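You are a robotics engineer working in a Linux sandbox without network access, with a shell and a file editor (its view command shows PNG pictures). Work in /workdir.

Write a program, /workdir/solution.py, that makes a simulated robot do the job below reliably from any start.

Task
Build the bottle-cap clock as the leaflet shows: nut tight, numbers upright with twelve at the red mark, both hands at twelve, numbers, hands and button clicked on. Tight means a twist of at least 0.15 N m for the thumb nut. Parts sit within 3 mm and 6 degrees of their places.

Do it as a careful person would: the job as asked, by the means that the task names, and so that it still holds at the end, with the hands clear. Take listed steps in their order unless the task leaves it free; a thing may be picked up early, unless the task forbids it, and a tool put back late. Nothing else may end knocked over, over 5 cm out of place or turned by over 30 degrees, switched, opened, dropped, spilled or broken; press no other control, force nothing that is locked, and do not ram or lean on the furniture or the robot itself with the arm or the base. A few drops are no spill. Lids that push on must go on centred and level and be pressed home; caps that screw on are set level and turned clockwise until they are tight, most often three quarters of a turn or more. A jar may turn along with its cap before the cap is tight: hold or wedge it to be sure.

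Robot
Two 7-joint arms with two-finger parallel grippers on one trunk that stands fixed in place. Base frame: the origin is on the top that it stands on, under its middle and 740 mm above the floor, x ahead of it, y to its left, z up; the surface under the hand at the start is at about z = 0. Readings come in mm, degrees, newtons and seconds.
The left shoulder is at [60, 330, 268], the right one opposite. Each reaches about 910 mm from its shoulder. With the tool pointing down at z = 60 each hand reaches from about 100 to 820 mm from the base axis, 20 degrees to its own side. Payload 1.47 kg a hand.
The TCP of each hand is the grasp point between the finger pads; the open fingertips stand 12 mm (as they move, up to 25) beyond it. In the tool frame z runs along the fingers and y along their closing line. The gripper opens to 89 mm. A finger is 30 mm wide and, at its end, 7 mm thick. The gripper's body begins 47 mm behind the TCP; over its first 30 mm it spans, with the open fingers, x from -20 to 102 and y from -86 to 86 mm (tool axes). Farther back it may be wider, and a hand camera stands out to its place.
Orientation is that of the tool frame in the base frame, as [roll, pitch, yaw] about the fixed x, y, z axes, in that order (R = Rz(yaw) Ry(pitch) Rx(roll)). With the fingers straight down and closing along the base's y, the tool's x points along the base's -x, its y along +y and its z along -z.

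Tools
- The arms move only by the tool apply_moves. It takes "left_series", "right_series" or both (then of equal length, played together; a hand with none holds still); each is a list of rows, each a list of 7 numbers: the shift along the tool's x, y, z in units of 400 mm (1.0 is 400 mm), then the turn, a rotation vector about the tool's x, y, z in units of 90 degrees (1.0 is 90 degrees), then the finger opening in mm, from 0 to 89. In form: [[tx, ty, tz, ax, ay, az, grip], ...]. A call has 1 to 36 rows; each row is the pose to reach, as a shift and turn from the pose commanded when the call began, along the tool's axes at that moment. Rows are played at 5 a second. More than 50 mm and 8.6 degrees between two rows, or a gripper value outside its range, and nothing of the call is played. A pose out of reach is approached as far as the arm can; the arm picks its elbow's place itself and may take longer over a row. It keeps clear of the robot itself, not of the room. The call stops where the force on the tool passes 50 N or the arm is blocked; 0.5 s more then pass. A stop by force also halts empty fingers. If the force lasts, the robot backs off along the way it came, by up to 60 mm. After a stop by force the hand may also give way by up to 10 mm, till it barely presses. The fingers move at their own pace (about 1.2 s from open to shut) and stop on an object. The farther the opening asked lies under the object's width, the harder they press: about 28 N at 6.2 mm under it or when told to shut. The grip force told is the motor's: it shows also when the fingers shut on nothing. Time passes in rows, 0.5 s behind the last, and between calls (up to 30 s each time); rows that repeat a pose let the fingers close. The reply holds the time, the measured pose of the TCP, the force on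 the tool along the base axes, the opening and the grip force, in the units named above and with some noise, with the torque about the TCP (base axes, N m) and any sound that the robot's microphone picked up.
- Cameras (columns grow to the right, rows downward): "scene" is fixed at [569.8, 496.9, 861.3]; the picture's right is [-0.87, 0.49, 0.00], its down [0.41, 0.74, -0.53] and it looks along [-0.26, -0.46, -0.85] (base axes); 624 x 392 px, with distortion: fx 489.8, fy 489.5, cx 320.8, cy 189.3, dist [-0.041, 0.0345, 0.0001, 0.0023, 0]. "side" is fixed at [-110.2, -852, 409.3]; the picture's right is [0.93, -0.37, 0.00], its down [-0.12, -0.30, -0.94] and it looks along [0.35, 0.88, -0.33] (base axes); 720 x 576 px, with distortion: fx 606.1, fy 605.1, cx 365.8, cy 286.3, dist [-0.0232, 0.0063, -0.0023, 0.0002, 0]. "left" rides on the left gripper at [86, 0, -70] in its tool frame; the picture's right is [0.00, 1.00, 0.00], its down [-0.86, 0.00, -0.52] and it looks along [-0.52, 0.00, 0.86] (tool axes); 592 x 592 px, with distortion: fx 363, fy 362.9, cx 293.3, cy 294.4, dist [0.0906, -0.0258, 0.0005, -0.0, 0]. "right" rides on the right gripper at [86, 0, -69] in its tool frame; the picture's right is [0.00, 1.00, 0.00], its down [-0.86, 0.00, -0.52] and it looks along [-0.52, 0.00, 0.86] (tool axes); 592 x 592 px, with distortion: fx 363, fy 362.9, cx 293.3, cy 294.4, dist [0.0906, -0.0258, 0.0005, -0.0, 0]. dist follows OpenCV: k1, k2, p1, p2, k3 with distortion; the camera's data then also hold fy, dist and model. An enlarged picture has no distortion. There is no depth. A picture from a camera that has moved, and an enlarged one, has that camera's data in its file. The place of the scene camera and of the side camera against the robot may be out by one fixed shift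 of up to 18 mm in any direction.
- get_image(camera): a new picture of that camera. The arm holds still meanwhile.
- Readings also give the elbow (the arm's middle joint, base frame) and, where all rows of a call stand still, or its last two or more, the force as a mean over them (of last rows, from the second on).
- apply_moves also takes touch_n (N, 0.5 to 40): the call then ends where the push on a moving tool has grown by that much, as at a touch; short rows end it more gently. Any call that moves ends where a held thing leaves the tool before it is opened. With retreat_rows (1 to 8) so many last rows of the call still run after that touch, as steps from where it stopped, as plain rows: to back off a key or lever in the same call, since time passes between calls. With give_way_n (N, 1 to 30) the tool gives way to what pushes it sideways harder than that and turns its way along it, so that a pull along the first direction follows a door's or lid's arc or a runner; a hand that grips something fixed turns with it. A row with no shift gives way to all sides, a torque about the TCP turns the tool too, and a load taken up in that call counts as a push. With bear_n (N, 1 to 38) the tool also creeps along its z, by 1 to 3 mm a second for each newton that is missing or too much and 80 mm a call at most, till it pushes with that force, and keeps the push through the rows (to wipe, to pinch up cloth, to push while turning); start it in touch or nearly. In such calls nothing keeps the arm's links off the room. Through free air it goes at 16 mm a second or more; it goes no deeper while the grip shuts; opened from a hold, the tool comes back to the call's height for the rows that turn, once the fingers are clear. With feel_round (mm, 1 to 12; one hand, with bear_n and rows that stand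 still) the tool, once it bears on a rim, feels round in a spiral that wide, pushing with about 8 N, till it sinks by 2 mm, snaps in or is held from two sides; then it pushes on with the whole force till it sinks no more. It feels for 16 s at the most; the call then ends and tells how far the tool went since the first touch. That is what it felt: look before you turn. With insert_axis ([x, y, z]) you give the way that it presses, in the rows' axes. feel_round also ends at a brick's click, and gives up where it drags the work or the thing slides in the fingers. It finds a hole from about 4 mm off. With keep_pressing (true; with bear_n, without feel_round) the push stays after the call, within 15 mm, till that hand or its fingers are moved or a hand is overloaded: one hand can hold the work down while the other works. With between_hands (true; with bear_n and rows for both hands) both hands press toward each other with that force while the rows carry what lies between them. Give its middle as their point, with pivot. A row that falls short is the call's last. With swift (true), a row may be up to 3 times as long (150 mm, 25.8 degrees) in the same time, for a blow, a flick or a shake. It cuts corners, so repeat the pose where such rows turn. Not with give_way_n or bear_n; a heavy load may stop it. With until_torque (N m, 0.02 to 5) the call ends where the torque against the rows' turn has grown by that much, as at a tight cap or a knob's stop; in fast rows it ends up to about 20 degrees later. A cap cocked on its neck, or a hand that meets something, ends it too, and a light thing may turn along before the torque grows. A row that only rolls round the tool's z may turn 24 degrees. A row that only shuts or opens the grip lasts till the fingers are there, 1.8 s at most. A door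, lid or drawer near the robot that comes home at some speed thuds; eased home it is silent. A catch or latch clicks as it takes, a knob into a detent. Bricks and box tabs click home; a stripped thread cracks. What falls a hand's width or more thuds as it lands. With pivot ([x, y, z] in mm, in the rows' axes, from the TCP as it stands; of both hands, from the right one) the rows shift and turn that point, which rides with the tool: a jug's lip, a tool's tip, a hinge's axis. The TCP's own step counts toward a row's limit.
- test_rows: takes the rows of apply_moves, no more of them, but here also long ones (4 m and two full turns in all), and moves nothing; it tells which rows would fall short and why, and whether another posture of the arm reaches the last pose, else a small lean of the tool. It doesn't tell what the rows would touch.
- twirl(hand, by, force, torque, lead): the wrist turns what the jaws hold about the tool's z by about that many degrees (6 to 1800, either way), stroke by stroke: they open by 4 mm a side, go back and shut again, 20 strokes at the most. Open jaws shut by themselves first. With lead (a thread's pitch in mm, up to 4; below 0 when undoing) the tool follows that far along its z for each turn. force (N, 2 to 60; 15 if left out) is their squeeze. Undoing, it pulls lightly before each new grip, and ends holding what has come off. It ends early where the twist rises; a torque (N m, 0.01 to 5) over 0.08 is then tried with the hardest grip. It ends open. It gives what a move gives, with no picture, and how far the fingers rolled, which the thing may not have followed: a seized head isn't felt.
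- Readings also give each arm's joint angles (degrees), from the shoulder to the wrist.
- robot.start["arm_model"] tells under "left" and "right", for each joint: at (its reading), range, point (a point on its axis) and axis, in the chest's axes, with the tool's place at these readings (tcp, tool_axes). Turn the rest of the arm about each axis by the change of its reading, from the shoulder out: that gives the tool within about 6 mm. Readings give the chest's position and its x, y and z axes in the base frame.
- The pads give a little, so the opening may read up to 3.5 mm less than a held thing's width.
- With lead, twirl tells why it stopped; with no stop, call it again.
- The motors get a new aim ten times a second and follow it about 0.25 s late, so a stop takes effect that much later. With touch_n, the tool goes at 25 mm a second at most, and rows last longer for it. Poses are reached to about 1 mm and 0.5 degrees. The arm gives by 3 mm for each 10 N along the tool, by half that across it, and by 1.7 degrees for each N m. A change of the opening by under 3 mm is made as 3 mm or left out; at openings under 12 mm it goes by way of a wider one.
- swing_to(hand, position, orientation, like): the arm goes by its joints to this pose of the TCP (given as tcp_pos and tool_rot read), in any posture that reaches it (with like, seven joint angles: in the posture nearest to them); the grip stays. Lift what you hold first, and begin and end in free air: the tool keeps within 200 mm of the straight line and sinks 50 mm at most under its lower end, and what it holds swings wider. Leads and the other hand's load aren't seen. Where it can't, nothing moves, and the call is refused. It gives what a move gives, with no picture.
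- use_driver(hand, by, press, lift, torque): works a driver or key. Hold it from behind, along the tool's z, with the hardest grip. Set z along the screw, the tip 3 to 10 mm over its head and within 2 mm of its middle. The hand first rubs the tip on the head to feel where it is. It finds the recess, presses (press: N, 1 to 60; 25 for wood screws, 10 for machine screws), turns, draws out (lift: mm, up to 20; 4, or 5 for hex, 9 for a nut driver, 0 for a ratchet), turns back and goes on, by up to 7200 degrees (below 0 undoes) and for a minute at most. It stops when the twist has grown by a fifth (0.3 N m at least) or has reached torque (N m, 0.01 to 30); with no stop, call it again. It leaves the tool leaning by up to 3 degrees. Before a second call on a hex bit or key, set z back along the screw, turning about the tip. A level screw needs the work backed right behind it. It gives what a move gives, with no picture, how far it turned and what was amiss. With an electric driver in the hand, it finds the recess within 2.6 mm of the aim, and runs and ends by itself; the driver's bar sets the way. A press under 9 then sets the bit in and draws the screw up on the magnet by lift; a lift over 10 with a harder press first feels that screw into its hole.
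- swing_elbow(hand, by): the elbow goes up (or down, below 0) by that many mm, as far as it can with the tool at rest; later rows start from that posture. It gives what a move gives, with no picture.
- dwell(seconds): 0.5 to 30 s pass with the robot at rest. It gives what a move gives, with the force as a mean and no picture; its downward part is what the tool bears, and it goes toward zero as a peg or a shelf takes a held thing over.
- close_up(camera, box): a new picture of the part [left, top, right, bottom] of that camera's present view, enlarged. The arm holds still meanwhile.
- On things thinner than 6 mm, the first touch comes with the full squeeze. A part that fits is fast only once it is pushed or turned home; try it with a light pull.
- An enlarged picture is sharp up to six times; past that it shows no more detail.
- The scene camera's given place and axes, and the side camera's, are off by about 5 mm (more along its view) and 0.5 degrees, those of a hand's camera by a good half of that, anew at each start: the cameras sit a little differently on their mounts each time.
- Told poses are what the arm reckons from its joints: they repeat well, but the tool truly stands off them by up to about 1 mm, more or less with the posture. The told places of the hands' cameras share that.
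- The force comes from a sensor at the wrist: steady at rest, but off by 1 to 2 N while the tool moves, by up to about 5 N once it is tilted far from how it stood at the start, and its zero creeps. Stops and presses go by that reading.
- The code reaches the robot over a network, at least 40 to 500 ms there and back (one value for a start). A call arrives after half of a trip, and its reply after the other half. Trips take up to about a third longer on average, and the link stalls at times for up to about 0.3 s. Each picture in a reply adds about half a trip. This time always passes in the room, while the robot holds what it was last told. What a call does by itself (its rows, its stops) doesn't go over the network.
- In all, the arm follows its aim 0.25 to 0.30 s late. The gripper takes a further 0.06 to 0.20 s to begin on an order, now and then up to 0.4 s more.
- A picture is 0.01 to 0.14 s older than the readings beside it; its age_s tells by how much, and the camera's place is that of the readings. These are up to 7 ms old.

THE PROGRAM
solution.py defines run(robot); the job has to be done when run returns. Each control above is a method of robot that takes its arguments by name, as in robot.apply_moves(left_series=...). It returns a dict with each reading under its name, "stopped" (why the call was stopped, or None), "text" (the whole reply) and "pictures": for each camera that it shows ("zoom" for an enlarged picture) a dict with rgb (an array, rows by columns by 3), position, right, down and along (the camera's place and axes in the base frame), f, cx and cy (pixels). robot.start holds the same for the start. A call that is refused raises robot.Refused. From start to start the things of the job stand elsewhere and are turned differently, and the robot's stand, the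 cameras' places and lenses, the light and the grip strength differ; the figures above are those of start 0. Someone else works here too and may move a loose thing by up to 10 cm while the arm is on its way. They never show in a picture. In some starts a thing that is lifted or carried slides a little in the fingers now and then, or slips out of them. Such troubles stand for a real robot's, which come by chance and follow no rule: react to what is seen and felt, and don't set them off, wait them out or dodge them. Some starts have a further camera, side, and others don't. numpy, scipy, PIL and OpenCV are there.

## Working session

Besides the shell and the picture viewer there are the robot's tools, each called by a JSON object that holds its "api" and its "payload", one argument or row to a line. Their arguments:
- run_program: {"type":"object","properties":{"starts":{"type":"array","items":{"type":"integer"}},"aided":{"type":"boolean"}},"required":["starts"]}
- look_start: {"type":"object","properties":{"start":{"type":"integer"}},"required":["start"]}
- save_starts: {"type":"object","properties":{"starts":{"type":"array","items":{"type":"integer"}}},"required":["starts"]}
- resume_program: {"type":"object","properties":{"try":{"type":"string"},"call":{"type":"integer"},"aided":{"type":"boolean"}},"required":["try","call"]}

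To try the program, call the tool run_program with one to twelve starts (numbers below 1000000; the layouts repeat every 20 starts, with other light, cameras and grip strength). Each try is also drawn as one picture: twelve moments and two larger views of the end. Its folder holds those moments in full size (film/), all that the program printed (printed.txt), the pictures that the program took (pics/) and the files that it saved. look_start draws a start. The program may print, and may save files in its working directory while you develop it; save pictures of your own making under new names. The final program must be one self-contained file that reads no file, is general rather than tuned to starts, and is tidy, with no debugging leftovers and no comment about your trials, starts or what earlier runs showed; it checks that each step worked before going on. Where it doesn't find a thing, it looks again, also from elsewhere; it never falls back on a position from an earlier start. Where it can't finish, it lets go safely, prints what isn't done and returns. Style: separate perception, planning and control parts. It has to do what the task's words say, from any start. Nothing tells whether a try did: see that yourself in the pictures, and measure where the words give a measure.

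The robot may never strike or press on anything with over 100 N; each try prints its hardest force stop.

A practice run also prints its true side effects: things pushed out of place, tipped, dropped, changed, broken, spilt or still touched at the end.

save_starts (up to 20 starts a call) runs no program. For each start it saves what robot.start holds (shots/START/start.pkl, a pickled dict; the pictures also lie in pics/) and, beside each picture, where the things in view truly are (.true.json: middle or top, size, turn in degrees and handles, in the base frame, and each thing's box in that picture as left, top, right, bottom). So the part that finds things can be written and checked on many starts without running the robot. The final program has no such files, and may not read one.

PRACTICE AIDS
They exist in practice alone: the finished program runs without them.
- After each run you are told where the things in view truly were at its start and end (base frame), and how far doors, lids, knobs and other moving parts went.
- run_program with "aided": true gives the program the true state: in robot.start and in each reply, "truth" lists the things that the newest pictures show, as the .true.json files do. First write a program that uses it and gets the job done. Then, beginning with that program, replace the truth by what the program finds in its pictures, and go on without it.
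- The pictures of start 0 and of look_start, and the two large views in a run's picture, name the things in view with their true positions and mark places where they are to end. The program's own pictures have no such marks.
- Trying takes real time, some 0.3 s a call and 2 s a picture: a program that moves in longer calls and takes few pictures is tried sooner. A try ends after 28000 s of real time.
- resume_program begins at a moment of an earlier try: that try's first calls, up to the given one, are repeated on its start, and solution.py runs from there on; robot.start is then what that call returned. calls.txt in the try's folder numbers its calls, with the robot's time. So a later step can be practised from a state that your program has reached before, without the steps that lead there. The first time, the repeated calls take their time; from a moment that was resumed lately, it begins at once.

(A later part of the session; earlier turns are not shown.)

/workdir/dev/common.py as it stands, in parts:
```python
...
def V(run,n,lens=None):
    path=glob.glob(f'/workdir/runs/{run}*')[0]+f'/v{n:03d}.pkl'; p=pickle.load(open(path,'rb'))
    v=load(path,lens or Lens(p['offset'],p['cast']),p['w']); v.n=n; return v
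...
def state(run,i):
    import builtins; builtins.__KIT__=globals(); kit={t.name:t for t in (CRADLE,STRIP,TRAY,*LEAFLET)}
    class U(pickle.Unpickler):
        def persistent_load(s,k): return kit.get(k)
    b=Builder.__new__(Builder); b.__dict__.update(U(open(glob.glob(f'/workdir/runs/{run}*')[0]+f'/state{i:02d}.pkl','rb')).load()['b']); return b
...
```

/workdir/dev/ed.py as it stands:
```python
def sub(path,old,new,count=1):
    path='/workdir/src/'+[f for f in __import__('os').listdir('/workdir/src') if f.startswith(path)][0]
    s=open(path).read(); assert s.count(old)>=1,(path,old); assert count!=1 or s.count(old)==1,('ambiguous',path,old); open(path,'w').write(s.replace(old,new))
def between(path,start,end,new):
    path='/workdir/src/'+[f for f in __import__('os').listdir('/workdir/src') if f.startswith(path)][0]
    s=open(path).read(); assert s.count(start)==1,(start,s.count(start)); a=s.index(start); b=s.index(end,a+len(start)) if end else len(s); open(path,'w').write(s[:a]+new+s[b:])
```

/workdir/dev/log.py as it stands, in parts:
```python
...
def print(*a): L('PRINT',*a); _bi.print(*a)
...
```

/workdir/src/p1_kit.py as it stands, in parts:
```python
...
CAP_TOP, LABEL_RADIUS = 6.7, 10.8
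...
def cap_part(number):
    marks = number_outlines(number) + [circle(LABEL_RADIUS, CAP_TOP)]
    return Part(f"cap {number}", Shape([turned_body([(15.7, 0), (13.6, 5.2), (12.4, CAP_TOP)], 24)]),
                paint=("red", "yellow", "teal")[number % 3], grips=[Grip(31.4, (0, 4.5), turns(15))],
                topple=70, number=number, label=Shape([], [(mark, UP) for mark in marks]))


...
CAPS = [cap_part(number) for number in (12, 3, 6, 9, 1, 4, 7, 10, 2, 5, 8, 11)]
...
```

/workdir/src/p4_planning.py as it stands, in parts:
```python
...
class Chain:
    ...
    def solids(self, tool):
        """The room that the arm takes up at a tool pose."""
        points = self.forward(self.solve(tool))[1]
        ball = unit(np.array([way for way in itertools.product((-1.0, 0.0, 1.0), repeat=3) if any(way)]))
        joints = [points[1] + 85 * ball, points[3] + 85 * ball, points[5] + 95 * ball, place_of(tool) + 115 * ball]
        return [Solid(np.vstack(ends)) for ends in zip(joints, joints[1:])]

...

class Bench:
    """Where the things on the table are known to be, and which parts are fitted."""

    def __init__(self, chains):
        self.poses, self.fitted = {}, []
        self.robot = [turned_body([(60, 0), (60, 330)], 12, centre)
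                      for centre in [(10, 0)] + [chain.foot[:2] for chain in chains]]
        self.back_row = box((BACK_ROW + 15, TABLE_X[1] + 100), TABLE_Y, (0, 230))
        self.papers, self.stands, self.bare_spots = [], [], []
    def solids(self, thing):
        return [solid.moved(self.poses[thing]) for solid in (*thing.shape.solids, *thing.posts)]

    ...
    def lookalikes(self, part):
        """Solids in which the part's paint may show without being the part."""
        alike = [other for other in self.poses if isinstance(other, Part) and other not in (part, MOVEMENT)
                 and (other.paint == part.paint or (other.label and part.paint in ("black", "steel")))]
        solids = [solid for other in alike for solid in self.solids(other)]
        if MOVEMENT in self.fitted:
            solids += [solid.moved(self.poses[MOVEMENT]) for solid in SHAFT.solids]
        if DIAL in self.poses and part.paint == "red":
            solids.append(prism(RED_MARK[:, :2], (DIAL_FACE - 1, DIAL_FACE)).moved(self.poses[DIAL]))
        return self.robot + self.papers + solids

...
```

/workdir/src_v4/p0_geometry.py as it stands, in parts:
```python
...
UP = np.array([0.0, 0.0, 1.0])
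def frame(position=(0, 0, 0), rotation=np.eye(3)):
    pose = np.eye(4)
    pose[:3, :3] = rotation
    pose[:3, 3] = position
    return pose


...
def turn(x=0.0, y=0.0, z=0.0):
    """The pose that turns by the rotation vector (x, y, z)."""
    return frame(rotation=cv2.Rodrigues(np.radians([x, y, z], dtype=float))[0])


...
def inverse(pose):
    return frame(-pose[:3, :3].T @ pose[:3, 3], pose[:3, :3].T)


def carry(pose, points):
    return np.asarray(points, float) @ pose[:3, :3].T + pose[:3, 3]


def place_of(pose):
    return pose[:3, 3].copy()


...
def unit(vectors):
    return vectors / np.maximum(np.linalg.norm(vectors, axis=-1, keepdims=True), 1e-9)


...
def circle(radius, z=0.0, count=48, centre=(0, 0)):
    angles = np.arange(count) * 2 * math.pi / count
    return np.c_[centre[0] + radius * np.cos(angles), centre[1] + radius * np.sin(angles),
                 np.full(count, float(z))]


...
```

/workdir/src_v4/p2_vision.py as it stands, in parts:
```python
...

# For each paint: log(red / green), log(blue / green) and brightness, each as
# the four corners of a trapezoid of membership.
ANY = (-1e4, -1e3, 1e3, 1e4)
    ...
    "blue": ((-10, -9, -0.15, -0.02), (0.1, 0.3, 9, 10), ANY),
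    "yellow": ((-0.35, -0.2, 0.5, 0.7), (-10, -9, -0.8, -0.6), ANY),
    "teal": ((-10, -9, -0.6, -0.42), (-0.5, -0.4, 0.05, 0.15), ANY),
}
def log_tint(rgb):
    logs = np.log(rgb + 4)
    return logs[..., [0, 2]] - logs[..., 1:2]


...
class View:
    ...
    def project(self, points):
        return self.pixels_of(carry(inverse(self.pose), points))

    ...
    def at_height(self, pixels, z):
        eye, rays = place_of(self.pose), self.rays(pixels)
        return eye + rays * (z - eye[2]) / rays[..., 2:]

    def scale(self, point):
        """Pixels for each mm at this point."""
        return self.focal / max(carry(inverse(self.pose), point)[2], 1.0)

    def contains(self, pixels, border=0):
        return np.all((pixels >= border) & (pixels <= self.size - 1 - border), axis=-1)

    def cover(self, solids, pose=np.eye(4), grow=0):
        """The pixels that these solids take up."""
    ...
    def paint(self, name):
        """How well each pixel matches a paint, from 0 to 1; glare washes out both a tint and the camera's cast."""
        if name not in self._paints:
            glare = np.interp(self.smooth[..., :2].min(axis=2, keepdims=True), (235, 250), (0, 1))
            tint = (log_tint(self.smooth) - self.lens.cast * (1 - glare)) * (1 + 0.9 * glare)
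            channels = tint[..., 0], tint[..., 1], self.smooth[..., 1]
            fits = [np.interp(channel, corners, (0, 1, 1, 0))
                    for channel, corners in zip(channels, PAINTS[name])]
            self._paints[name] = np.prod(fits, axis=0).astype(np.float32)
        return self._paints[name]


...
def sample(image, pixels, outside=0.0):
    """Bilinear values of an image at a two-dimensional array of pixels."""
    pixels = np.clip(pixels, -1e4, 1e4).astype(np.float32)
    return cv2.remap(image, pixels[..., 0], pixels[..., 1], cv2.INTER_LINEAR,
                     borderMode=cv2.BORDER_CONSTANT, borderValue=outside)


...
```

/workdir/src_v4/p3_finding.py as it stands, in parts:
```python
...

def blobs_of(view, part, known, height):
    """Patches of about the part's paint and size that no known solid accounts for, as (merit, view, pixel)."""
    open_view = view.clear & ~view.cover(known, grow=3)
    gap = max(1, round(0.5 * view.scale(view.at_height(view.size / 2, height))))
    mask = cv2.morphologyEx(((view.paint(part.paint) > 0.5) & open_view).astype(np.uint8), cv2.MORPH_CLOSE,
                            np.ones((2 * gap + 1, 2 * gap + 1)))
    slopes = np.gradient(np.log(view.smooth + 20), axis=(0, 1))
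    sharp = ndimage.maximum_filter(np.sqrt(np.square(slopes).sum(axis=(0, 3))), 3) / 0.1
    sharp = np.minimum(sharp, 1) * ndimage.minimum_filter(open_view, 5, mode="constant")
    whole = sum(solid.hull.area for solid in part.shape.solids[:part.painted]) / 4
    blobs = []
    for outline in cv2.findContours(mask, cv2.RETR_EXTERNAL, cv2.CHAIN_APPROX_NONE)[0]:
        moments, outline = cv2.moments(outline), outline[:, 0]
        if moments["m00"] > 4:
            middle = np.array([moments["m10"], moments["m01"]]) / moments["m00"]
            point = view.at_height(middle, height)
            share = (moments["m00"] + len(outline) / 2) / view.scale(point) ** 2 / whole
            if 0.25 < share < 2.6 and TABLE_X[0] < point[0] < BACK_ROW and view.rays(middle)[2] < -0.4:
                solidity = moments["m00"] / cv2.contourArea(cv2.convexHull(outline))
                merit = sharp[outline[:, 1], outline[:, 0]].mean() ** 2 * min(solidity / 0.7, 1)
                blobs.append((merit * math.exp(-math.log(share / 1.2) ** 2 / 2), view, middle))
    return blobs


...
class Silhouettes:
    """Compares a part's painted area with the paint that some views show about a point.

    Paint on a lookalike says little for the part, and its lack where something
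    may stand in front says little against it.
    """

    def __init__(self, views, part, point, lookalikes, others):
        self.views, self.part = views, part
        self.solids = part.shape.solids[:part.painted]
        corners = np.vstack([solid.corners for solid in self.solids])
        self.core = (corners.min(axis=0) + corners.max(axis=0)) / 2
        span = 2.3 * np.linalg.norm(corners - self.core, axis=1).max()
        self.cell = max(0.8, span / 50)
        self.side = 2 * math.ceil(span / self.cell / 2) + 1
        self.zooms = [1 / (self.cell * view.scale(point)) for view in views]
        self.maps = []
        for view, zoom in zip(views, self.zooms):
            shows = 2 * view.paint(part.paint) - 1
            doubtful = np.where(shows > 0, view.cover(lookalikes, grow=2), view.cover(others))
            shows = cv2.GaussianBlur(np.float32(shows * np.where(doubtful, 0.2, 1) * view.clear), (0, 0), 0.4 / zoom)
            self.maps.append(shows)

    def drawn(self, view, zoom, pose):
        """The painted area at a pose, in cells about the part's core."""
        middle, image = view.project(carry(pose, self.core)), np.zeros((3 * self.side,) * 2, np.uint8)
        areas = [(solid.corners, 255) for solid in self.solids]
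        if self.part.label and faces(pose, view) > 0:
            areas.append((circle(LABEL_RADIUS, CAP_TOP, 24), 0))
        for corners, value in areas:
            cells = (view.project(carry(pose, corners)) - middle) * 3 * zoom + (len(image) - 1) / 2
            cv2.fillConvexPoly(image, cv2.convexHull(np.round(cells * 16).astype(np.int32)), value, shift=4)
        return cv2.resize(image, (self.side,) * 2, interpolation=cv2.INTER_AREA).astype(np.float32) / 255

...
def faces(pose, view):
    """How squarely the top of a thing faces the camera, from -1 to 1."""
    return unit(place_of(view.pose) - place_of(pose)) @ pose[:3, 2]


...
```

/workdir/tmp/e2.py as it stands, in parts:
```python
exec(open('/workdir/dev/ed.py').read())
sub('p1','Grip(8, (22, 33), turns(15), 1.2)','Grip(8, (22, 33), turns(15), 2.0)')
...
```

View /workdir/tmp/s.png

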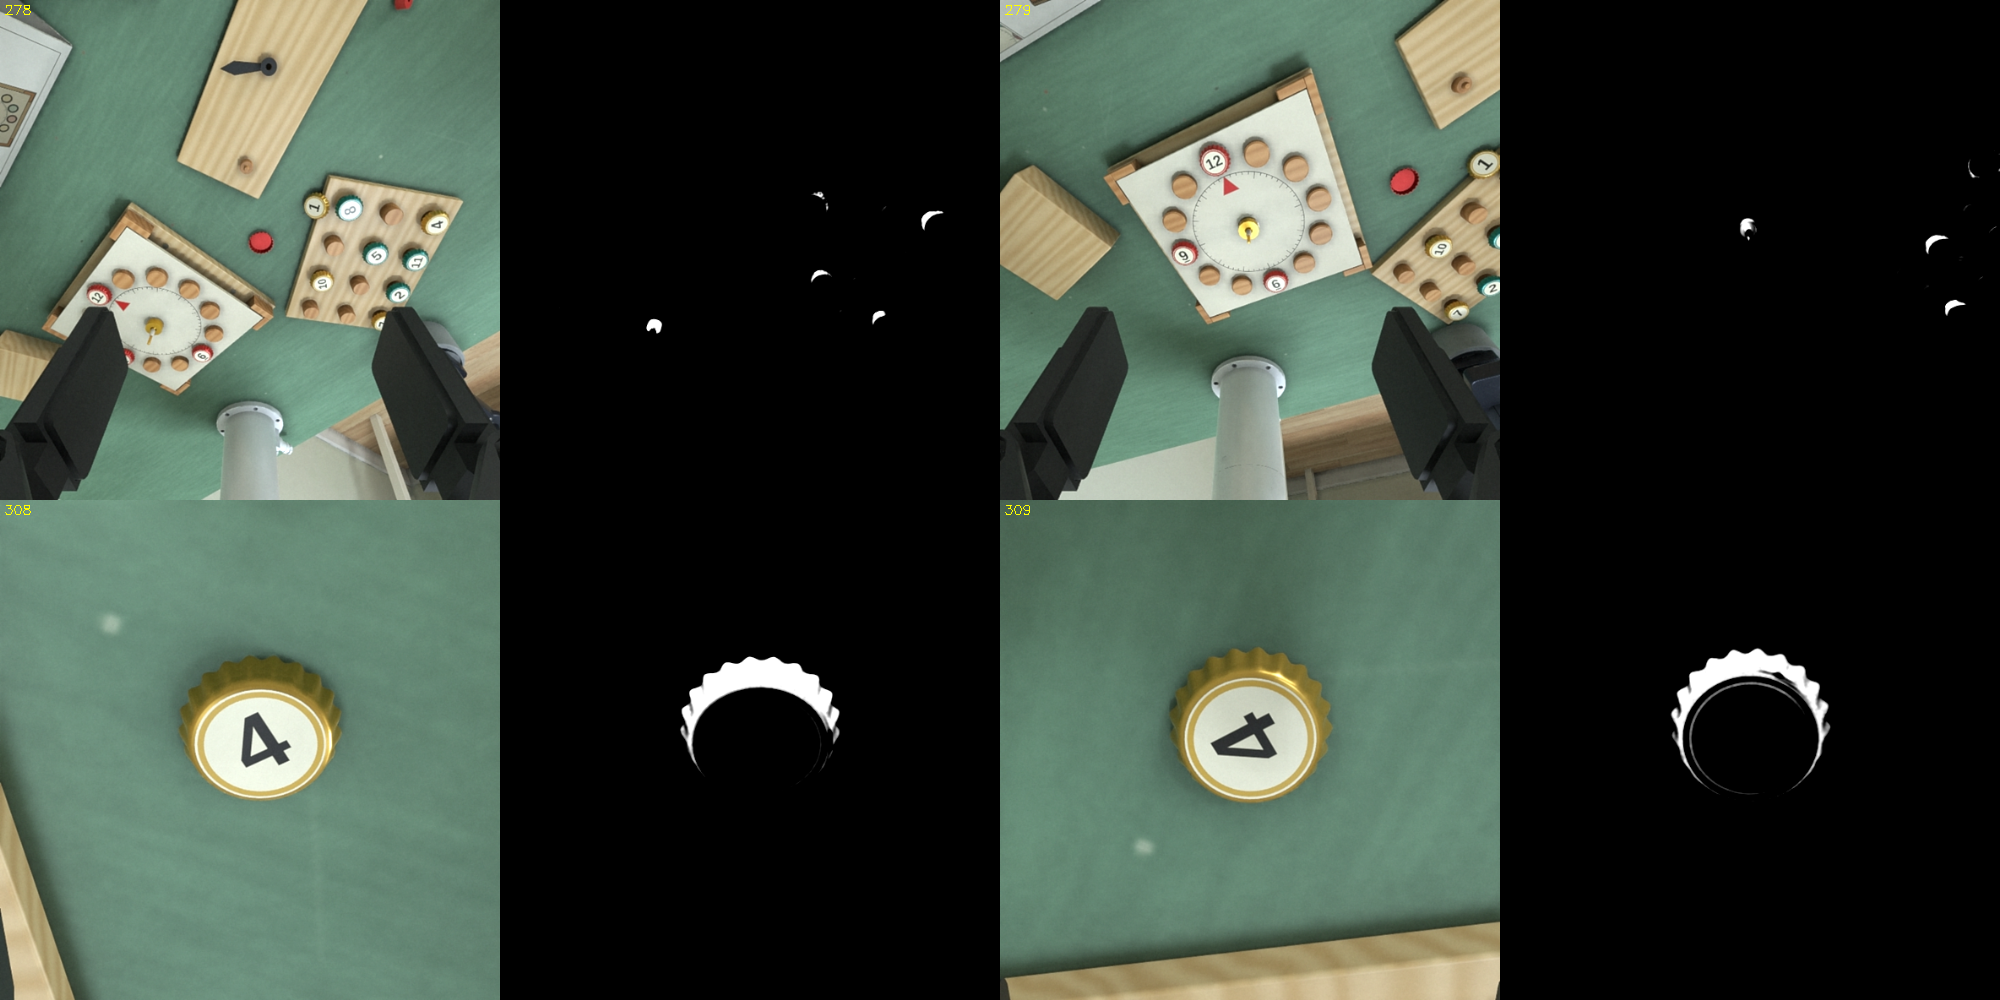

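```bash
cd /workdir && cat > tmp/t.py <<'EOF'
exec(open('/workdir/dev/common.py').read())
import re as R
data={}
def add(k,v,pts,pose):
    px=v.project(carry(pose,pts)); ok=v.contains(px,3); px=px[ok]
    if len(px)==0: return
    ok=v.clear[px[:,1].astype(int),px[:,0].astype(int)]; px=px[ok]
    if len(px)==0: return
    rgb=sample(v.smooth,px[None])[0]
    glare=np.interp(rgb[:,:2].min(axis=1,keepdims=True),(235,250),(0,1))
    t=(log_tint(rgb)-v.lens.cast*(1-glare))*(1+0.9*glare)
    data.setdefault(k,[]).append(np.c_[t,rgb[:,1]])
for d in sorted(glob.glob('/workdir/runs/0[23]*')):
    if not os.path.exists(d+'/log.txt'): continue
    ms=R.findall(r'refine cap (\d+) v \[(\d+)\] \[([^\]]*)\] d .* shown ([0-9.]+)',open(d+'/log.txt').read())
    for num,n,p,s in ms[::2]:
        p=[float(x) for x in p.split(',')]
        if float(s)<0.95 or p[4]>2 or not os.path.exists(d+f'/v{int(n):03d}.pkl'): continue
        v=V(os.path.basename(d),int(n)); pose=frame(p[:3])@turn(z=p[3]); c=("red","yellow","teal")[int(num)%3]
        if v.scale(place_of(pose))<4: continue
        eye=carry(inverse(pose),place_of(v.pose)); sk=circle(14.4,3,24); sk=sk[(unit(sk*(1,1,0))*0.93+UP*0.37)@unit(eye)>0.3]
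        add(c+' top',v,circle(11.7,6.7,24),pose); add(c+' print',v,circle(9.8,6.7,24),pose); add('label',v,circle(8.2,6.7,24),pose)
        if len(sk): add(c+' skirt',v,sk,pose)
        if p[2]<26: add('tray',v,circle(25,-11,24)[(unit(circle(25,0,24))@unit(eye*(1,1,0)))>0.3],pose)
        else:
            add('board',v,circle(22,-4.2,24)[(unit(circle(25,0,24))@unit(eye*(1,1,0)))>0.5],pose)
for k,a in sorted(data.items()):
    a=np.vstack(a); print(f'{k:14s}',len(a),'r',np.percentile(a[:,0],(2,10,50,90,98)),'b',np.percentile(a[:,1],(2,10,50,90,98)),'r+b',np.percentile(a[:,0]+a[:,1],(2,10,50,90,98)),'g',np.percentile(a[:,2],(2,50,98)).round())
pickle.dump(data,open('/workdir/tmp/tints.pkl','wb'))
EOF
python3 tmp/t.py
```

```text
board          1398 r [-0.01  0.01  0.04  0.06  0.11] b [-0.21 -0.19 -0.13 -0.09 -0.06] r+b [-0.18 -0.16 -0.09 -0.05 -0.02] g [ 51. 119. 219.]
label          6840 r [-0.01  0.    0.03  0.05  0.06] b [-0.19 -0.16 -0.1  -0.06 -0.  ] r+b [-0.16 -0.12 -0.07 -0.03  0.  ] g [ 62. 180. 255.]
red print      2520 r [-0.    0.01  0.03  0.05  0.06] b [-0.18 -0.16 -0.1  -0.07 -0.03] r+b [-0.15 -0.12 -0.07 -0.04 -0.02] g [ 91. 190. 255.]
red skirt      1260 r [0.48 0.65 1.15 1.32 1.39] b [-0.42 -0.36 -0.24 -0.14 -0.11] r+b [0.31 0.45 0.9  1.06 1.19] g [ 6. 32. 97.]
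red top        2520 r [0.27 0.45 0.74 1.   1.11] b [-0.13 -0.1  -0.03  0.01  0.02] r+b [0.28 0.44 0.71 0.92 1.03] g [ 27.  67. 153.]
teal print     2160 r [-0.    0.    0.03  0.05  0.06] b [-0.19 -0.16 -0.11 -0.06 -0.01] r+b [-0.16 -0.13 -0.08 -0.04 -0.  ] g [ 89. 175. 254.]
teal skirt     1060 r [-1.34 -1.17 -0.95 -0.37 -0.21] b [-0.3  -0.27 -0.17 -0.1  -0.07] r+b [-1.48 -1.34 -1.14 -0.55 -0.38] g [ 23.  73. 131.]
teal top       2160 r [-1.06 -0.95 -0.65 -0.28 -0.18] b [-0.11 -0.08 -0.05 -0.01  0.03] r+b [-1.12 -1.02 -0.69 -0.29 -0.18] g [ 51. 103. 190.]
tray           478 r [0.1  0.12 0.15 0.19 0.21] b [-0.36 -0.32 -0.26 -0.22 -0.19] r+b [-0.18 -0.15 -0.11 -0.08 -0.06] g [ 82. 144. 208.]
yellow print   2160 r [-0.01  0.    0.03  0.05  0.07] b [-0.2  -0.17 -0.1  -0.07 -0.  ] r+b [-0.18 -0.13 -0.07 -0.03 -0.  ] g [ 98. 181. 255.]
yellow skirt   1066 r [0.16 0.2  0.27 0.36 0.39] b [-1.08 -1.02 -0.85 -0.61 -0.46] r+b [-0.8  -0.71 -0.57 -0.37 -0.26] g [ 27.  91. 159.]
yellow top     2160 r [0.1  0.14 0.19 0.23 0.24] b [-0.75 -0.71 -0.56 -0.35 -0.24] r+b [-0.53 -0.49 -0.37 -0.21 -0.13] g [ 69. 133. 216.]
```

```bash
cd /workdir && cat > tmp/e.py <<'EOF'
exec(open('dev/ed.py').read())
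sub('p2','''# For each paint: log(red / green), log(blue / green) and brightness, each as
# the four corners of a trapezoid of membership.''','''# For each paint: log(red / green), log(blue / green), brightness and, where it
# matters, the sum of both logs; each as the corners of a trapezoid of membership.''')
sub('p2','''    "yellow": ((-0.35, -0.2, 0.5, 0.7), (-10, -9, -0.8, -0.6), ANY),
''','''    "yellow": ((-0.14, -0.04, 0.5, 0.7), ANY, ANY, (-10, -9, -0.42, -0.3)),
    "label": ((-0.12, -0.06, 0.07, 0.12), (-0.28, -0.2, 0.2, 0.3)),
''')
sub('p2','''channels = tint[..., 0], tint[..., 1], self.smooth[..., 1]
''','''channels = tint[..., 0], tint[..., 1], self.smooth[..., 1], tint.sum(axis=2)
''')
between('p3','''def blobs_of(view, part, known, height):''','''    blobs = []''','''def blobs_of(view, part, known, height):
    """Patches that may be the part or its label and that no known solid accounts for, as (merit, view, pixel)."""
    blobs = patches_of(view, part.paint, sum(solid.hull.area for solid in part.shape.solids[:part.painted]) / 4, known, height)
    return blobs + (patches_of(view, "label", 2.4 * LABEL_RADIUS ** 2, known, height) if part.label else [])


def patches_of(view, paint, whole, known, height):
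    """Sharply bounded patches of a paint whose area is about whole."""
    open_view = view.clear & ~view.cover(known, grow=3)
    gap = max(1, round(0.5 * view.scale(view.at_height(view.size / 2, height))))
    mask = cv2.morphologyEx(((view.paint(paint) > 0.5) & open_view).astype(np.uint8), cv2.MORPH_CLOSE,
                            np.ones((2 * gap + 1, 2 * gap + 1)))
    slopes = np.gradient(np.log(view.smooth + 20), axis=(0, 1))
    sharp = ndimage.maximum_filter(np.sqrt(np.square(slopes).sum(axis=(0, 3))), 3) / 0.1
    sharp = np.minimum(sharp, 1) * ndimage.minimum_filter(open_view, 5, mode="constant")
''')
sub('p3','''    for outline in cv2.findContours(mask, cv2.RETR_EXTERNAL, cv2.CHAIN_APPROX_NONE)[0]:
        moments, outline = cv2.moments(outline), outline[:, 0]
        if moments["m00"] > 4:
''','''    for outline in cv2.findContours(mask, cv2.RETR_LIST, cv2.CHAIN_APPROX_NONE)[0]:
        moments, outline = cv2.moments(outline), outline[:, 0]
        if cv2.contourArea(outline, oriented=True) < -4:
''')
sub('p3','''        self.maps = []
        for view, zoom in zip(views, self.zooms):
            shows = 2 * view.paint(part.paint) - 1
            doubtful = np.where(shows > 0, view.cover(lookalikes, grow=2), view.cover(others))
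            shows = cv2.GaussianBlur(np.float32(shows * np.where(doubtful, 0.2, 1) * view.clear), (0, 0), 0.4 / zoom)
            self.maps.append(shows)
''','''        self.paints, self.maps = [part.paint] + ["label"] * bool(part.label), []
        for view, zoom in zip(views, self.zooms):
            shows = np.array([2 * view.paint(paint) - 1 for paint in self.paints])
            doubtful = np.where(shows > 0, view.cover(lookalikes, grow=2), view.cover(others))
            shows = np.dstack(np.float32(shows * np.where(doubtful, 0.2, 1) * view.clear))
            self.maps.append(cv2.GaussianBlur(shows, (0, 0), 0.4 / zoom))
''')
sub('p3','''        middle, image = view.project(carry(pose, self.core)), np.zeros((3 * self.side,) * 2, np.uint8)
        areas = [(solid.corners, 255) for solid in self.solids]
        if self.part.label and faces(pose, view) > 0:
            areas.append((circle(LABEL_RADIUS, CAP_TOP, 24), 0))
''','''        middle = view.project(carry(pose, self.core))
        image = np.zeros((3 * self.side, 3 * self.side, len(self.paints)), np.uint8)
        areas = [(solid.corners, (255, 0)) for solid in self.solids]
        if self.part.label and faces(pose, view) > 0:
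            areas.append((circle(LABEL_RADIUS, CAP_TOP, 24), (0, 255)))
''')
sub('p3','''    """Compares a part's painted area with the paint''','''    """Compares a part's painted area and its label with the paint''')
sub('p4','''                 and (other.paint == part.paint or (other.label and part.paint in ("black", "steel")))]''','''                 and (other.paint == part.paint or (is_colourless(other) and is_colourless(part)))]''')
sub('p4','''class Bench:''','''def is_colourless(part):
    return bool(part.label) or part.paint in ("black", "steel")


class Bench:''')
sub('p1','topple=70, number','topple=62, graze=1.0, number')
EOF
python3 tmp/e.py; cat dev/renear.py; cat > tmp/t.py <<'EOF'
exec(open('/workdir/dev/common.py').read())
b=state('038',11)
for cap,rng in ((CAPS[4],range(276,289)),(CAPS[5],list(range(290,303))+[311,312,313])):
    b.bench.poses.pop(cap,None)
    for n in rng:
        v=V('038',n); bl=sorted(blobs_of(v,cap,b.bench.lookalikes(cap),12),key=lambda x:-x[0])
        print(cap.name,n,[(round(m,2),v.at_height(p,12)[:2].round().tolist()) for m,_,p in bl[:4] if m>0.05])
EOF
python3 tmp/t.py
```

```text
exec(open('/workdir/dev/common.py').read())
import re,time
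kit={t.name:t for t in LEAFLET}
def cases(run):
    d=glob.glob(f'/workdir/runs/{run}*')[0]; step=0; cur=None; out=[]
    for l in open(d+'/log.txt'):
        m=re.match(r'STEP (\d+)',l)
        if m: step=int(m[1])
        m=re.match(r' > locate (.*) (\[.*\])',l)
        if m: cur=dict(part=kit[m[1]],point=np.array(eval(m[2])),step=step,views=[],old=None,open=True); out.append(cur); continue
        if cur and cur['open']:
            m=re.match(r'    view (\d+)',l)
            if m and len(cur['views'])<3: cur['views'].append(int(m[1]))
            if l.startswith('  agree') : cur['views']=[]
            m=re.match(r'  (?:blobs|near) .*?\] (None|\[.*?\])',l)
            if m: cur['old']=eval(m[1]); cur['open']=m[1]=='None'
            if re.match(r' > |STEP',l): cur['open']=False
    return out
if __name__=='__main__':
  for run in sys.argv[1].split(','):
    for c in cases(run):
        if len(sys.argv)>2 and not re.match(sys.argv[2],c['part'].name): continue
        part=c['part']
        try: b=state(run,c['step']+(c['step']==3)).bench
        except Exception: continue
        if c['step']==3:
            for p in LOOSE_PARTS[LOOSE_PARTS.index(part):]: b.poses.pop(p,None)
            b.stands=b.stands[:1]
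        b.poses.pop(part,None)
        if len(c['views'])<2: continue
        views=[V(run,n) for n in c['views']]; t=time.process_time()
        r=pose_near(views,part,c['point'],b.lookalikes(part),b.near(c['point']-5*UP,part))
        print(run,part.name,c['views'],'old',c['old'],'new',P6(r[1]),np.array(r[2:]),'%.1fs'%(time.process_time()-t),flush=True)
cap 1 276 [(np.float32(1.0), [299.0, -60.0]), (np.float32(0.16), [290.0, -61.0]), (np.float32(0.13), [149.0, 54.0])]
cap 1 277 [(np.float32(0.54), [302.0, -59.0]), (np.float32(0.42), [294.0, -61.0])]
cap 1 278 [(np.float32(1.0), [298.0, -57.0]), (np.float32(0.45), [150.0, 56.0]), (np.float32(0.21), [303.0, -70.0]), (np.float32(0.16), [143.0, -124.0])]
cap 1 279 [(np.float32(0.97), [297.0, -59.0]), (np.float32(0.5), [177.0, 72.0]), (np.float32(0.23), [354.0, 82.0]), (np.float32(0.18), [361.0, -50.0])]
cap 1 280 [(np.float32(1.0), [298.0, -56.0]), (np.float32(0.99), [381.0, -240.0]), (np.float32(0.27), [144.0, 52.0]), (np.float32(0.13), [143.0, -123.0])]
cap 1 281 [(np.float32(0.94), [300.0, -57.0]), (np.float32(0.52), [228.0, 204.0]), (np.float32(0.43), [138.0, -117.0]), (np.float32(0.39), [131.0, 44.0])]
cap 1 282 [(np.float32(0.58), [226.0, 187.0]), (np.float32(0.1), [168.0, 72.0])]
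cap 1 283 [(np.float32(0.99), [299.0, -60.0]), (np.float32(0.63), [379.0, -240.0]), (np.float32(0.57), [143.0, 51.0]), (np.float32(0.4), [362.0, -64.0])]
cap 1 284 [(np.float32(0.99), [375.0, -245.0]), (np.float32(0.92), [297.0, -59.0]), (np.float32(0.74), [153.0, -147.0]), (np.float32(0.14), [301.0, -76.0])]
cap 1 285 [(np.float32(1.0), [377.0, -247.0]), (np.float32(0.56), [158.0, -155.0])]
cap 1 286 [(np.float32(0.99), [298.0, -58.0]), (np.float32(0.99), [377.0, -240.0]), (np.float32(0.67), [364.0, -79.0]), (np.float32(0.58), [148.0, 51.0])]
cap 1 287 [(np.float32(1.0), [379.0, -239.0]), (np.float32(1.0), [299.0, -59.0]), (np.float32(0.62), [147.0, 54.0]), (np.float32(0.42), [364.0, -67.0])]
cap 1 288 [(np.float32(0.48), [226.0, 188.0]), (np.float32(0.11), [172.0, 75.0])]
cap 4 290 [(np.float32(1.0), [299.0, -60.0]), (np.float32(0.93), [208.0, -115.0]), (np.float32(0.52), [219.0, -112.0]), (np.float32(0.21), [291.0, -62.0])]
cap 4 291 [(np.float32(0.99), [221.0, -109.0]), (np.float32(0.54), [302.0, -58.0]), (np.float32(0.44), [294.0, -62.0]), (np.float32(0.1), [231.0, -115.0])]
cap 4 292 [(np.float32(0.99), [299.0, -56.0]), (np.float32(0.86), [208.0, -105.0]), (np.float32(0.63), [228.0, 204.0]), (np.float32(0.54), [139.0, -118.0])]
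cap 4 293 [(np.float32(0.97), [297.0, -59.0]), (np.float32(0.28), [354.0, 82.0]), (np.float32(0.15), [302.0, -51.0]), (np.float32(0.1), [361.0, -50.0])]
cap 4 294 [(np.float32(1.0), [298.0, -56.0]), (np.float32(0.99), [381.0, -240.0]), (np.float32(0.44), [156.0, -145.0]), (np.float32(0.44), [201.0, -105.0])]
cap 4 295 [(np.float32(0.97), [213.0, -104.0]), (np.float32(0.94), [301.0, -57.0]), (np.float32(0.45), [228.0, 202.0]), (np.float32(0.43), [139.0, -118.0])]
cap 4 296 [(np.float32(0.67), [226.0, 190.0]), (np.float32(0.17), [294.0, -43.0])]
cap 4 297 [(np.float32(0.99), [300.0, -60.0]), (np.float32(0.96), [211.0, -113.0]), (np.float32(0.59), [143.0, 51.0]), (np.float32(0.33), [367.0, -81.0])]
cap 4 298 [(np.float32(0.97), [297.0, -59.0]), (np.float32(0.92), [209.0, -103.0]), (np.float32(0.67), [152.0, -146.0]), (np.float32(0.44), [218.0, -110.0])]
cap 4 299 [(np.float32(1.0), [377.0, -246.0]), (np.float32(0.68), [158.0, -156.0])]
cap 4 300 [(np.float32(1.0), [297.0, -57.0]), (np.float32(0.99), [377.0, -240.0]), (np.float32(0.89), [208.0, -106.0]), (np.float32(0.69), [147.0, 51.0])]
cap 4 301 [(np.float32(1.0), [379.0, -239.0]), (np.float32(1.0), [299.0, -60.0]), (np.float32(0.92), [208.0, -116.0]), (np.float32(0.66), [148.0, 54.0])]
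cap 4 302 [(np.float32(0.34), [226.0, 188.0]), (np.float32(0.08), [175.0, 77.0])]
cap 4 311 [(np.float32(0.57), [302.0, -58.0]), (np.float32(0.43), [294.0, -61.0])]
cap 4 312 [(np.float32(1.0), [298.0, -60.0]), (np.float32(0.91), [296.0, -60.0]), (np.float32(0.14), [148.0, 54.0])]
cap 4 313 [(np.float32(1.0), [272.0, -182.0]), (np.float32(0.91), [300.0, -55.0]), (np.float32(0.6), [143.0, -125.0]), (np.float32(0.33), [299.0, -68.0])]
```

```bash
cd /workdir && ls && wc -l src/*.py && cat dev/opt.json && cat dev/build.sh && ls dev
```

```text
__pycache__
dev
pics
runs
shots
solution.py
src
src_v1
src_v2
src_v3
src_v4
start0
tmp
   232 src/p0_geometry.py
   276 src/p1_kit.py
   248 src/p2_vision.py
   359 src/p3_finding.py
   480 src/p4_planning.py
   209 src/p5_control.py
   325 src/p6_looking.py
   221 src/p7_handling.py
   244 src/p8_job.py
  2594 total
{"resume":"/workdir/runs/031_start69/state06.pkl","stop":12,"drops":{"cap.*":[1,0.1,0.9]}}
#!/bin/bash
# build.sh [dev files...]  -> solution.py
cd /workdir; cat src/p*.py "$@" > solution.py; python3 -m py_compile solution.py && wc -l solution.py
base.py
build.sh
common.py
e1.py
e2.py
e3.py
e4.py
e5.py
e6.py
ed.py
exp_press.py
exp_press2.py
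exp_press3.py
exp_press4.py
exp_reach.py
exp_twist.py
f1.py
f2.py
f3.py
fall.py
log.py
m1.py
m10.py
m11.py
m2.py
m3.py
m4.py
m5.py
m6.py
m7.py
m8.py
m9.py
multi.py
opt.json
planall.py
reblob.py
renear.py
res.sh
sheet.py
show.sh
sum.sh
t0.py
t1.py
t2.py
t3.py
t4.py
t5.py
t6.py
t7.py
t_col.py
t_hand.py
```

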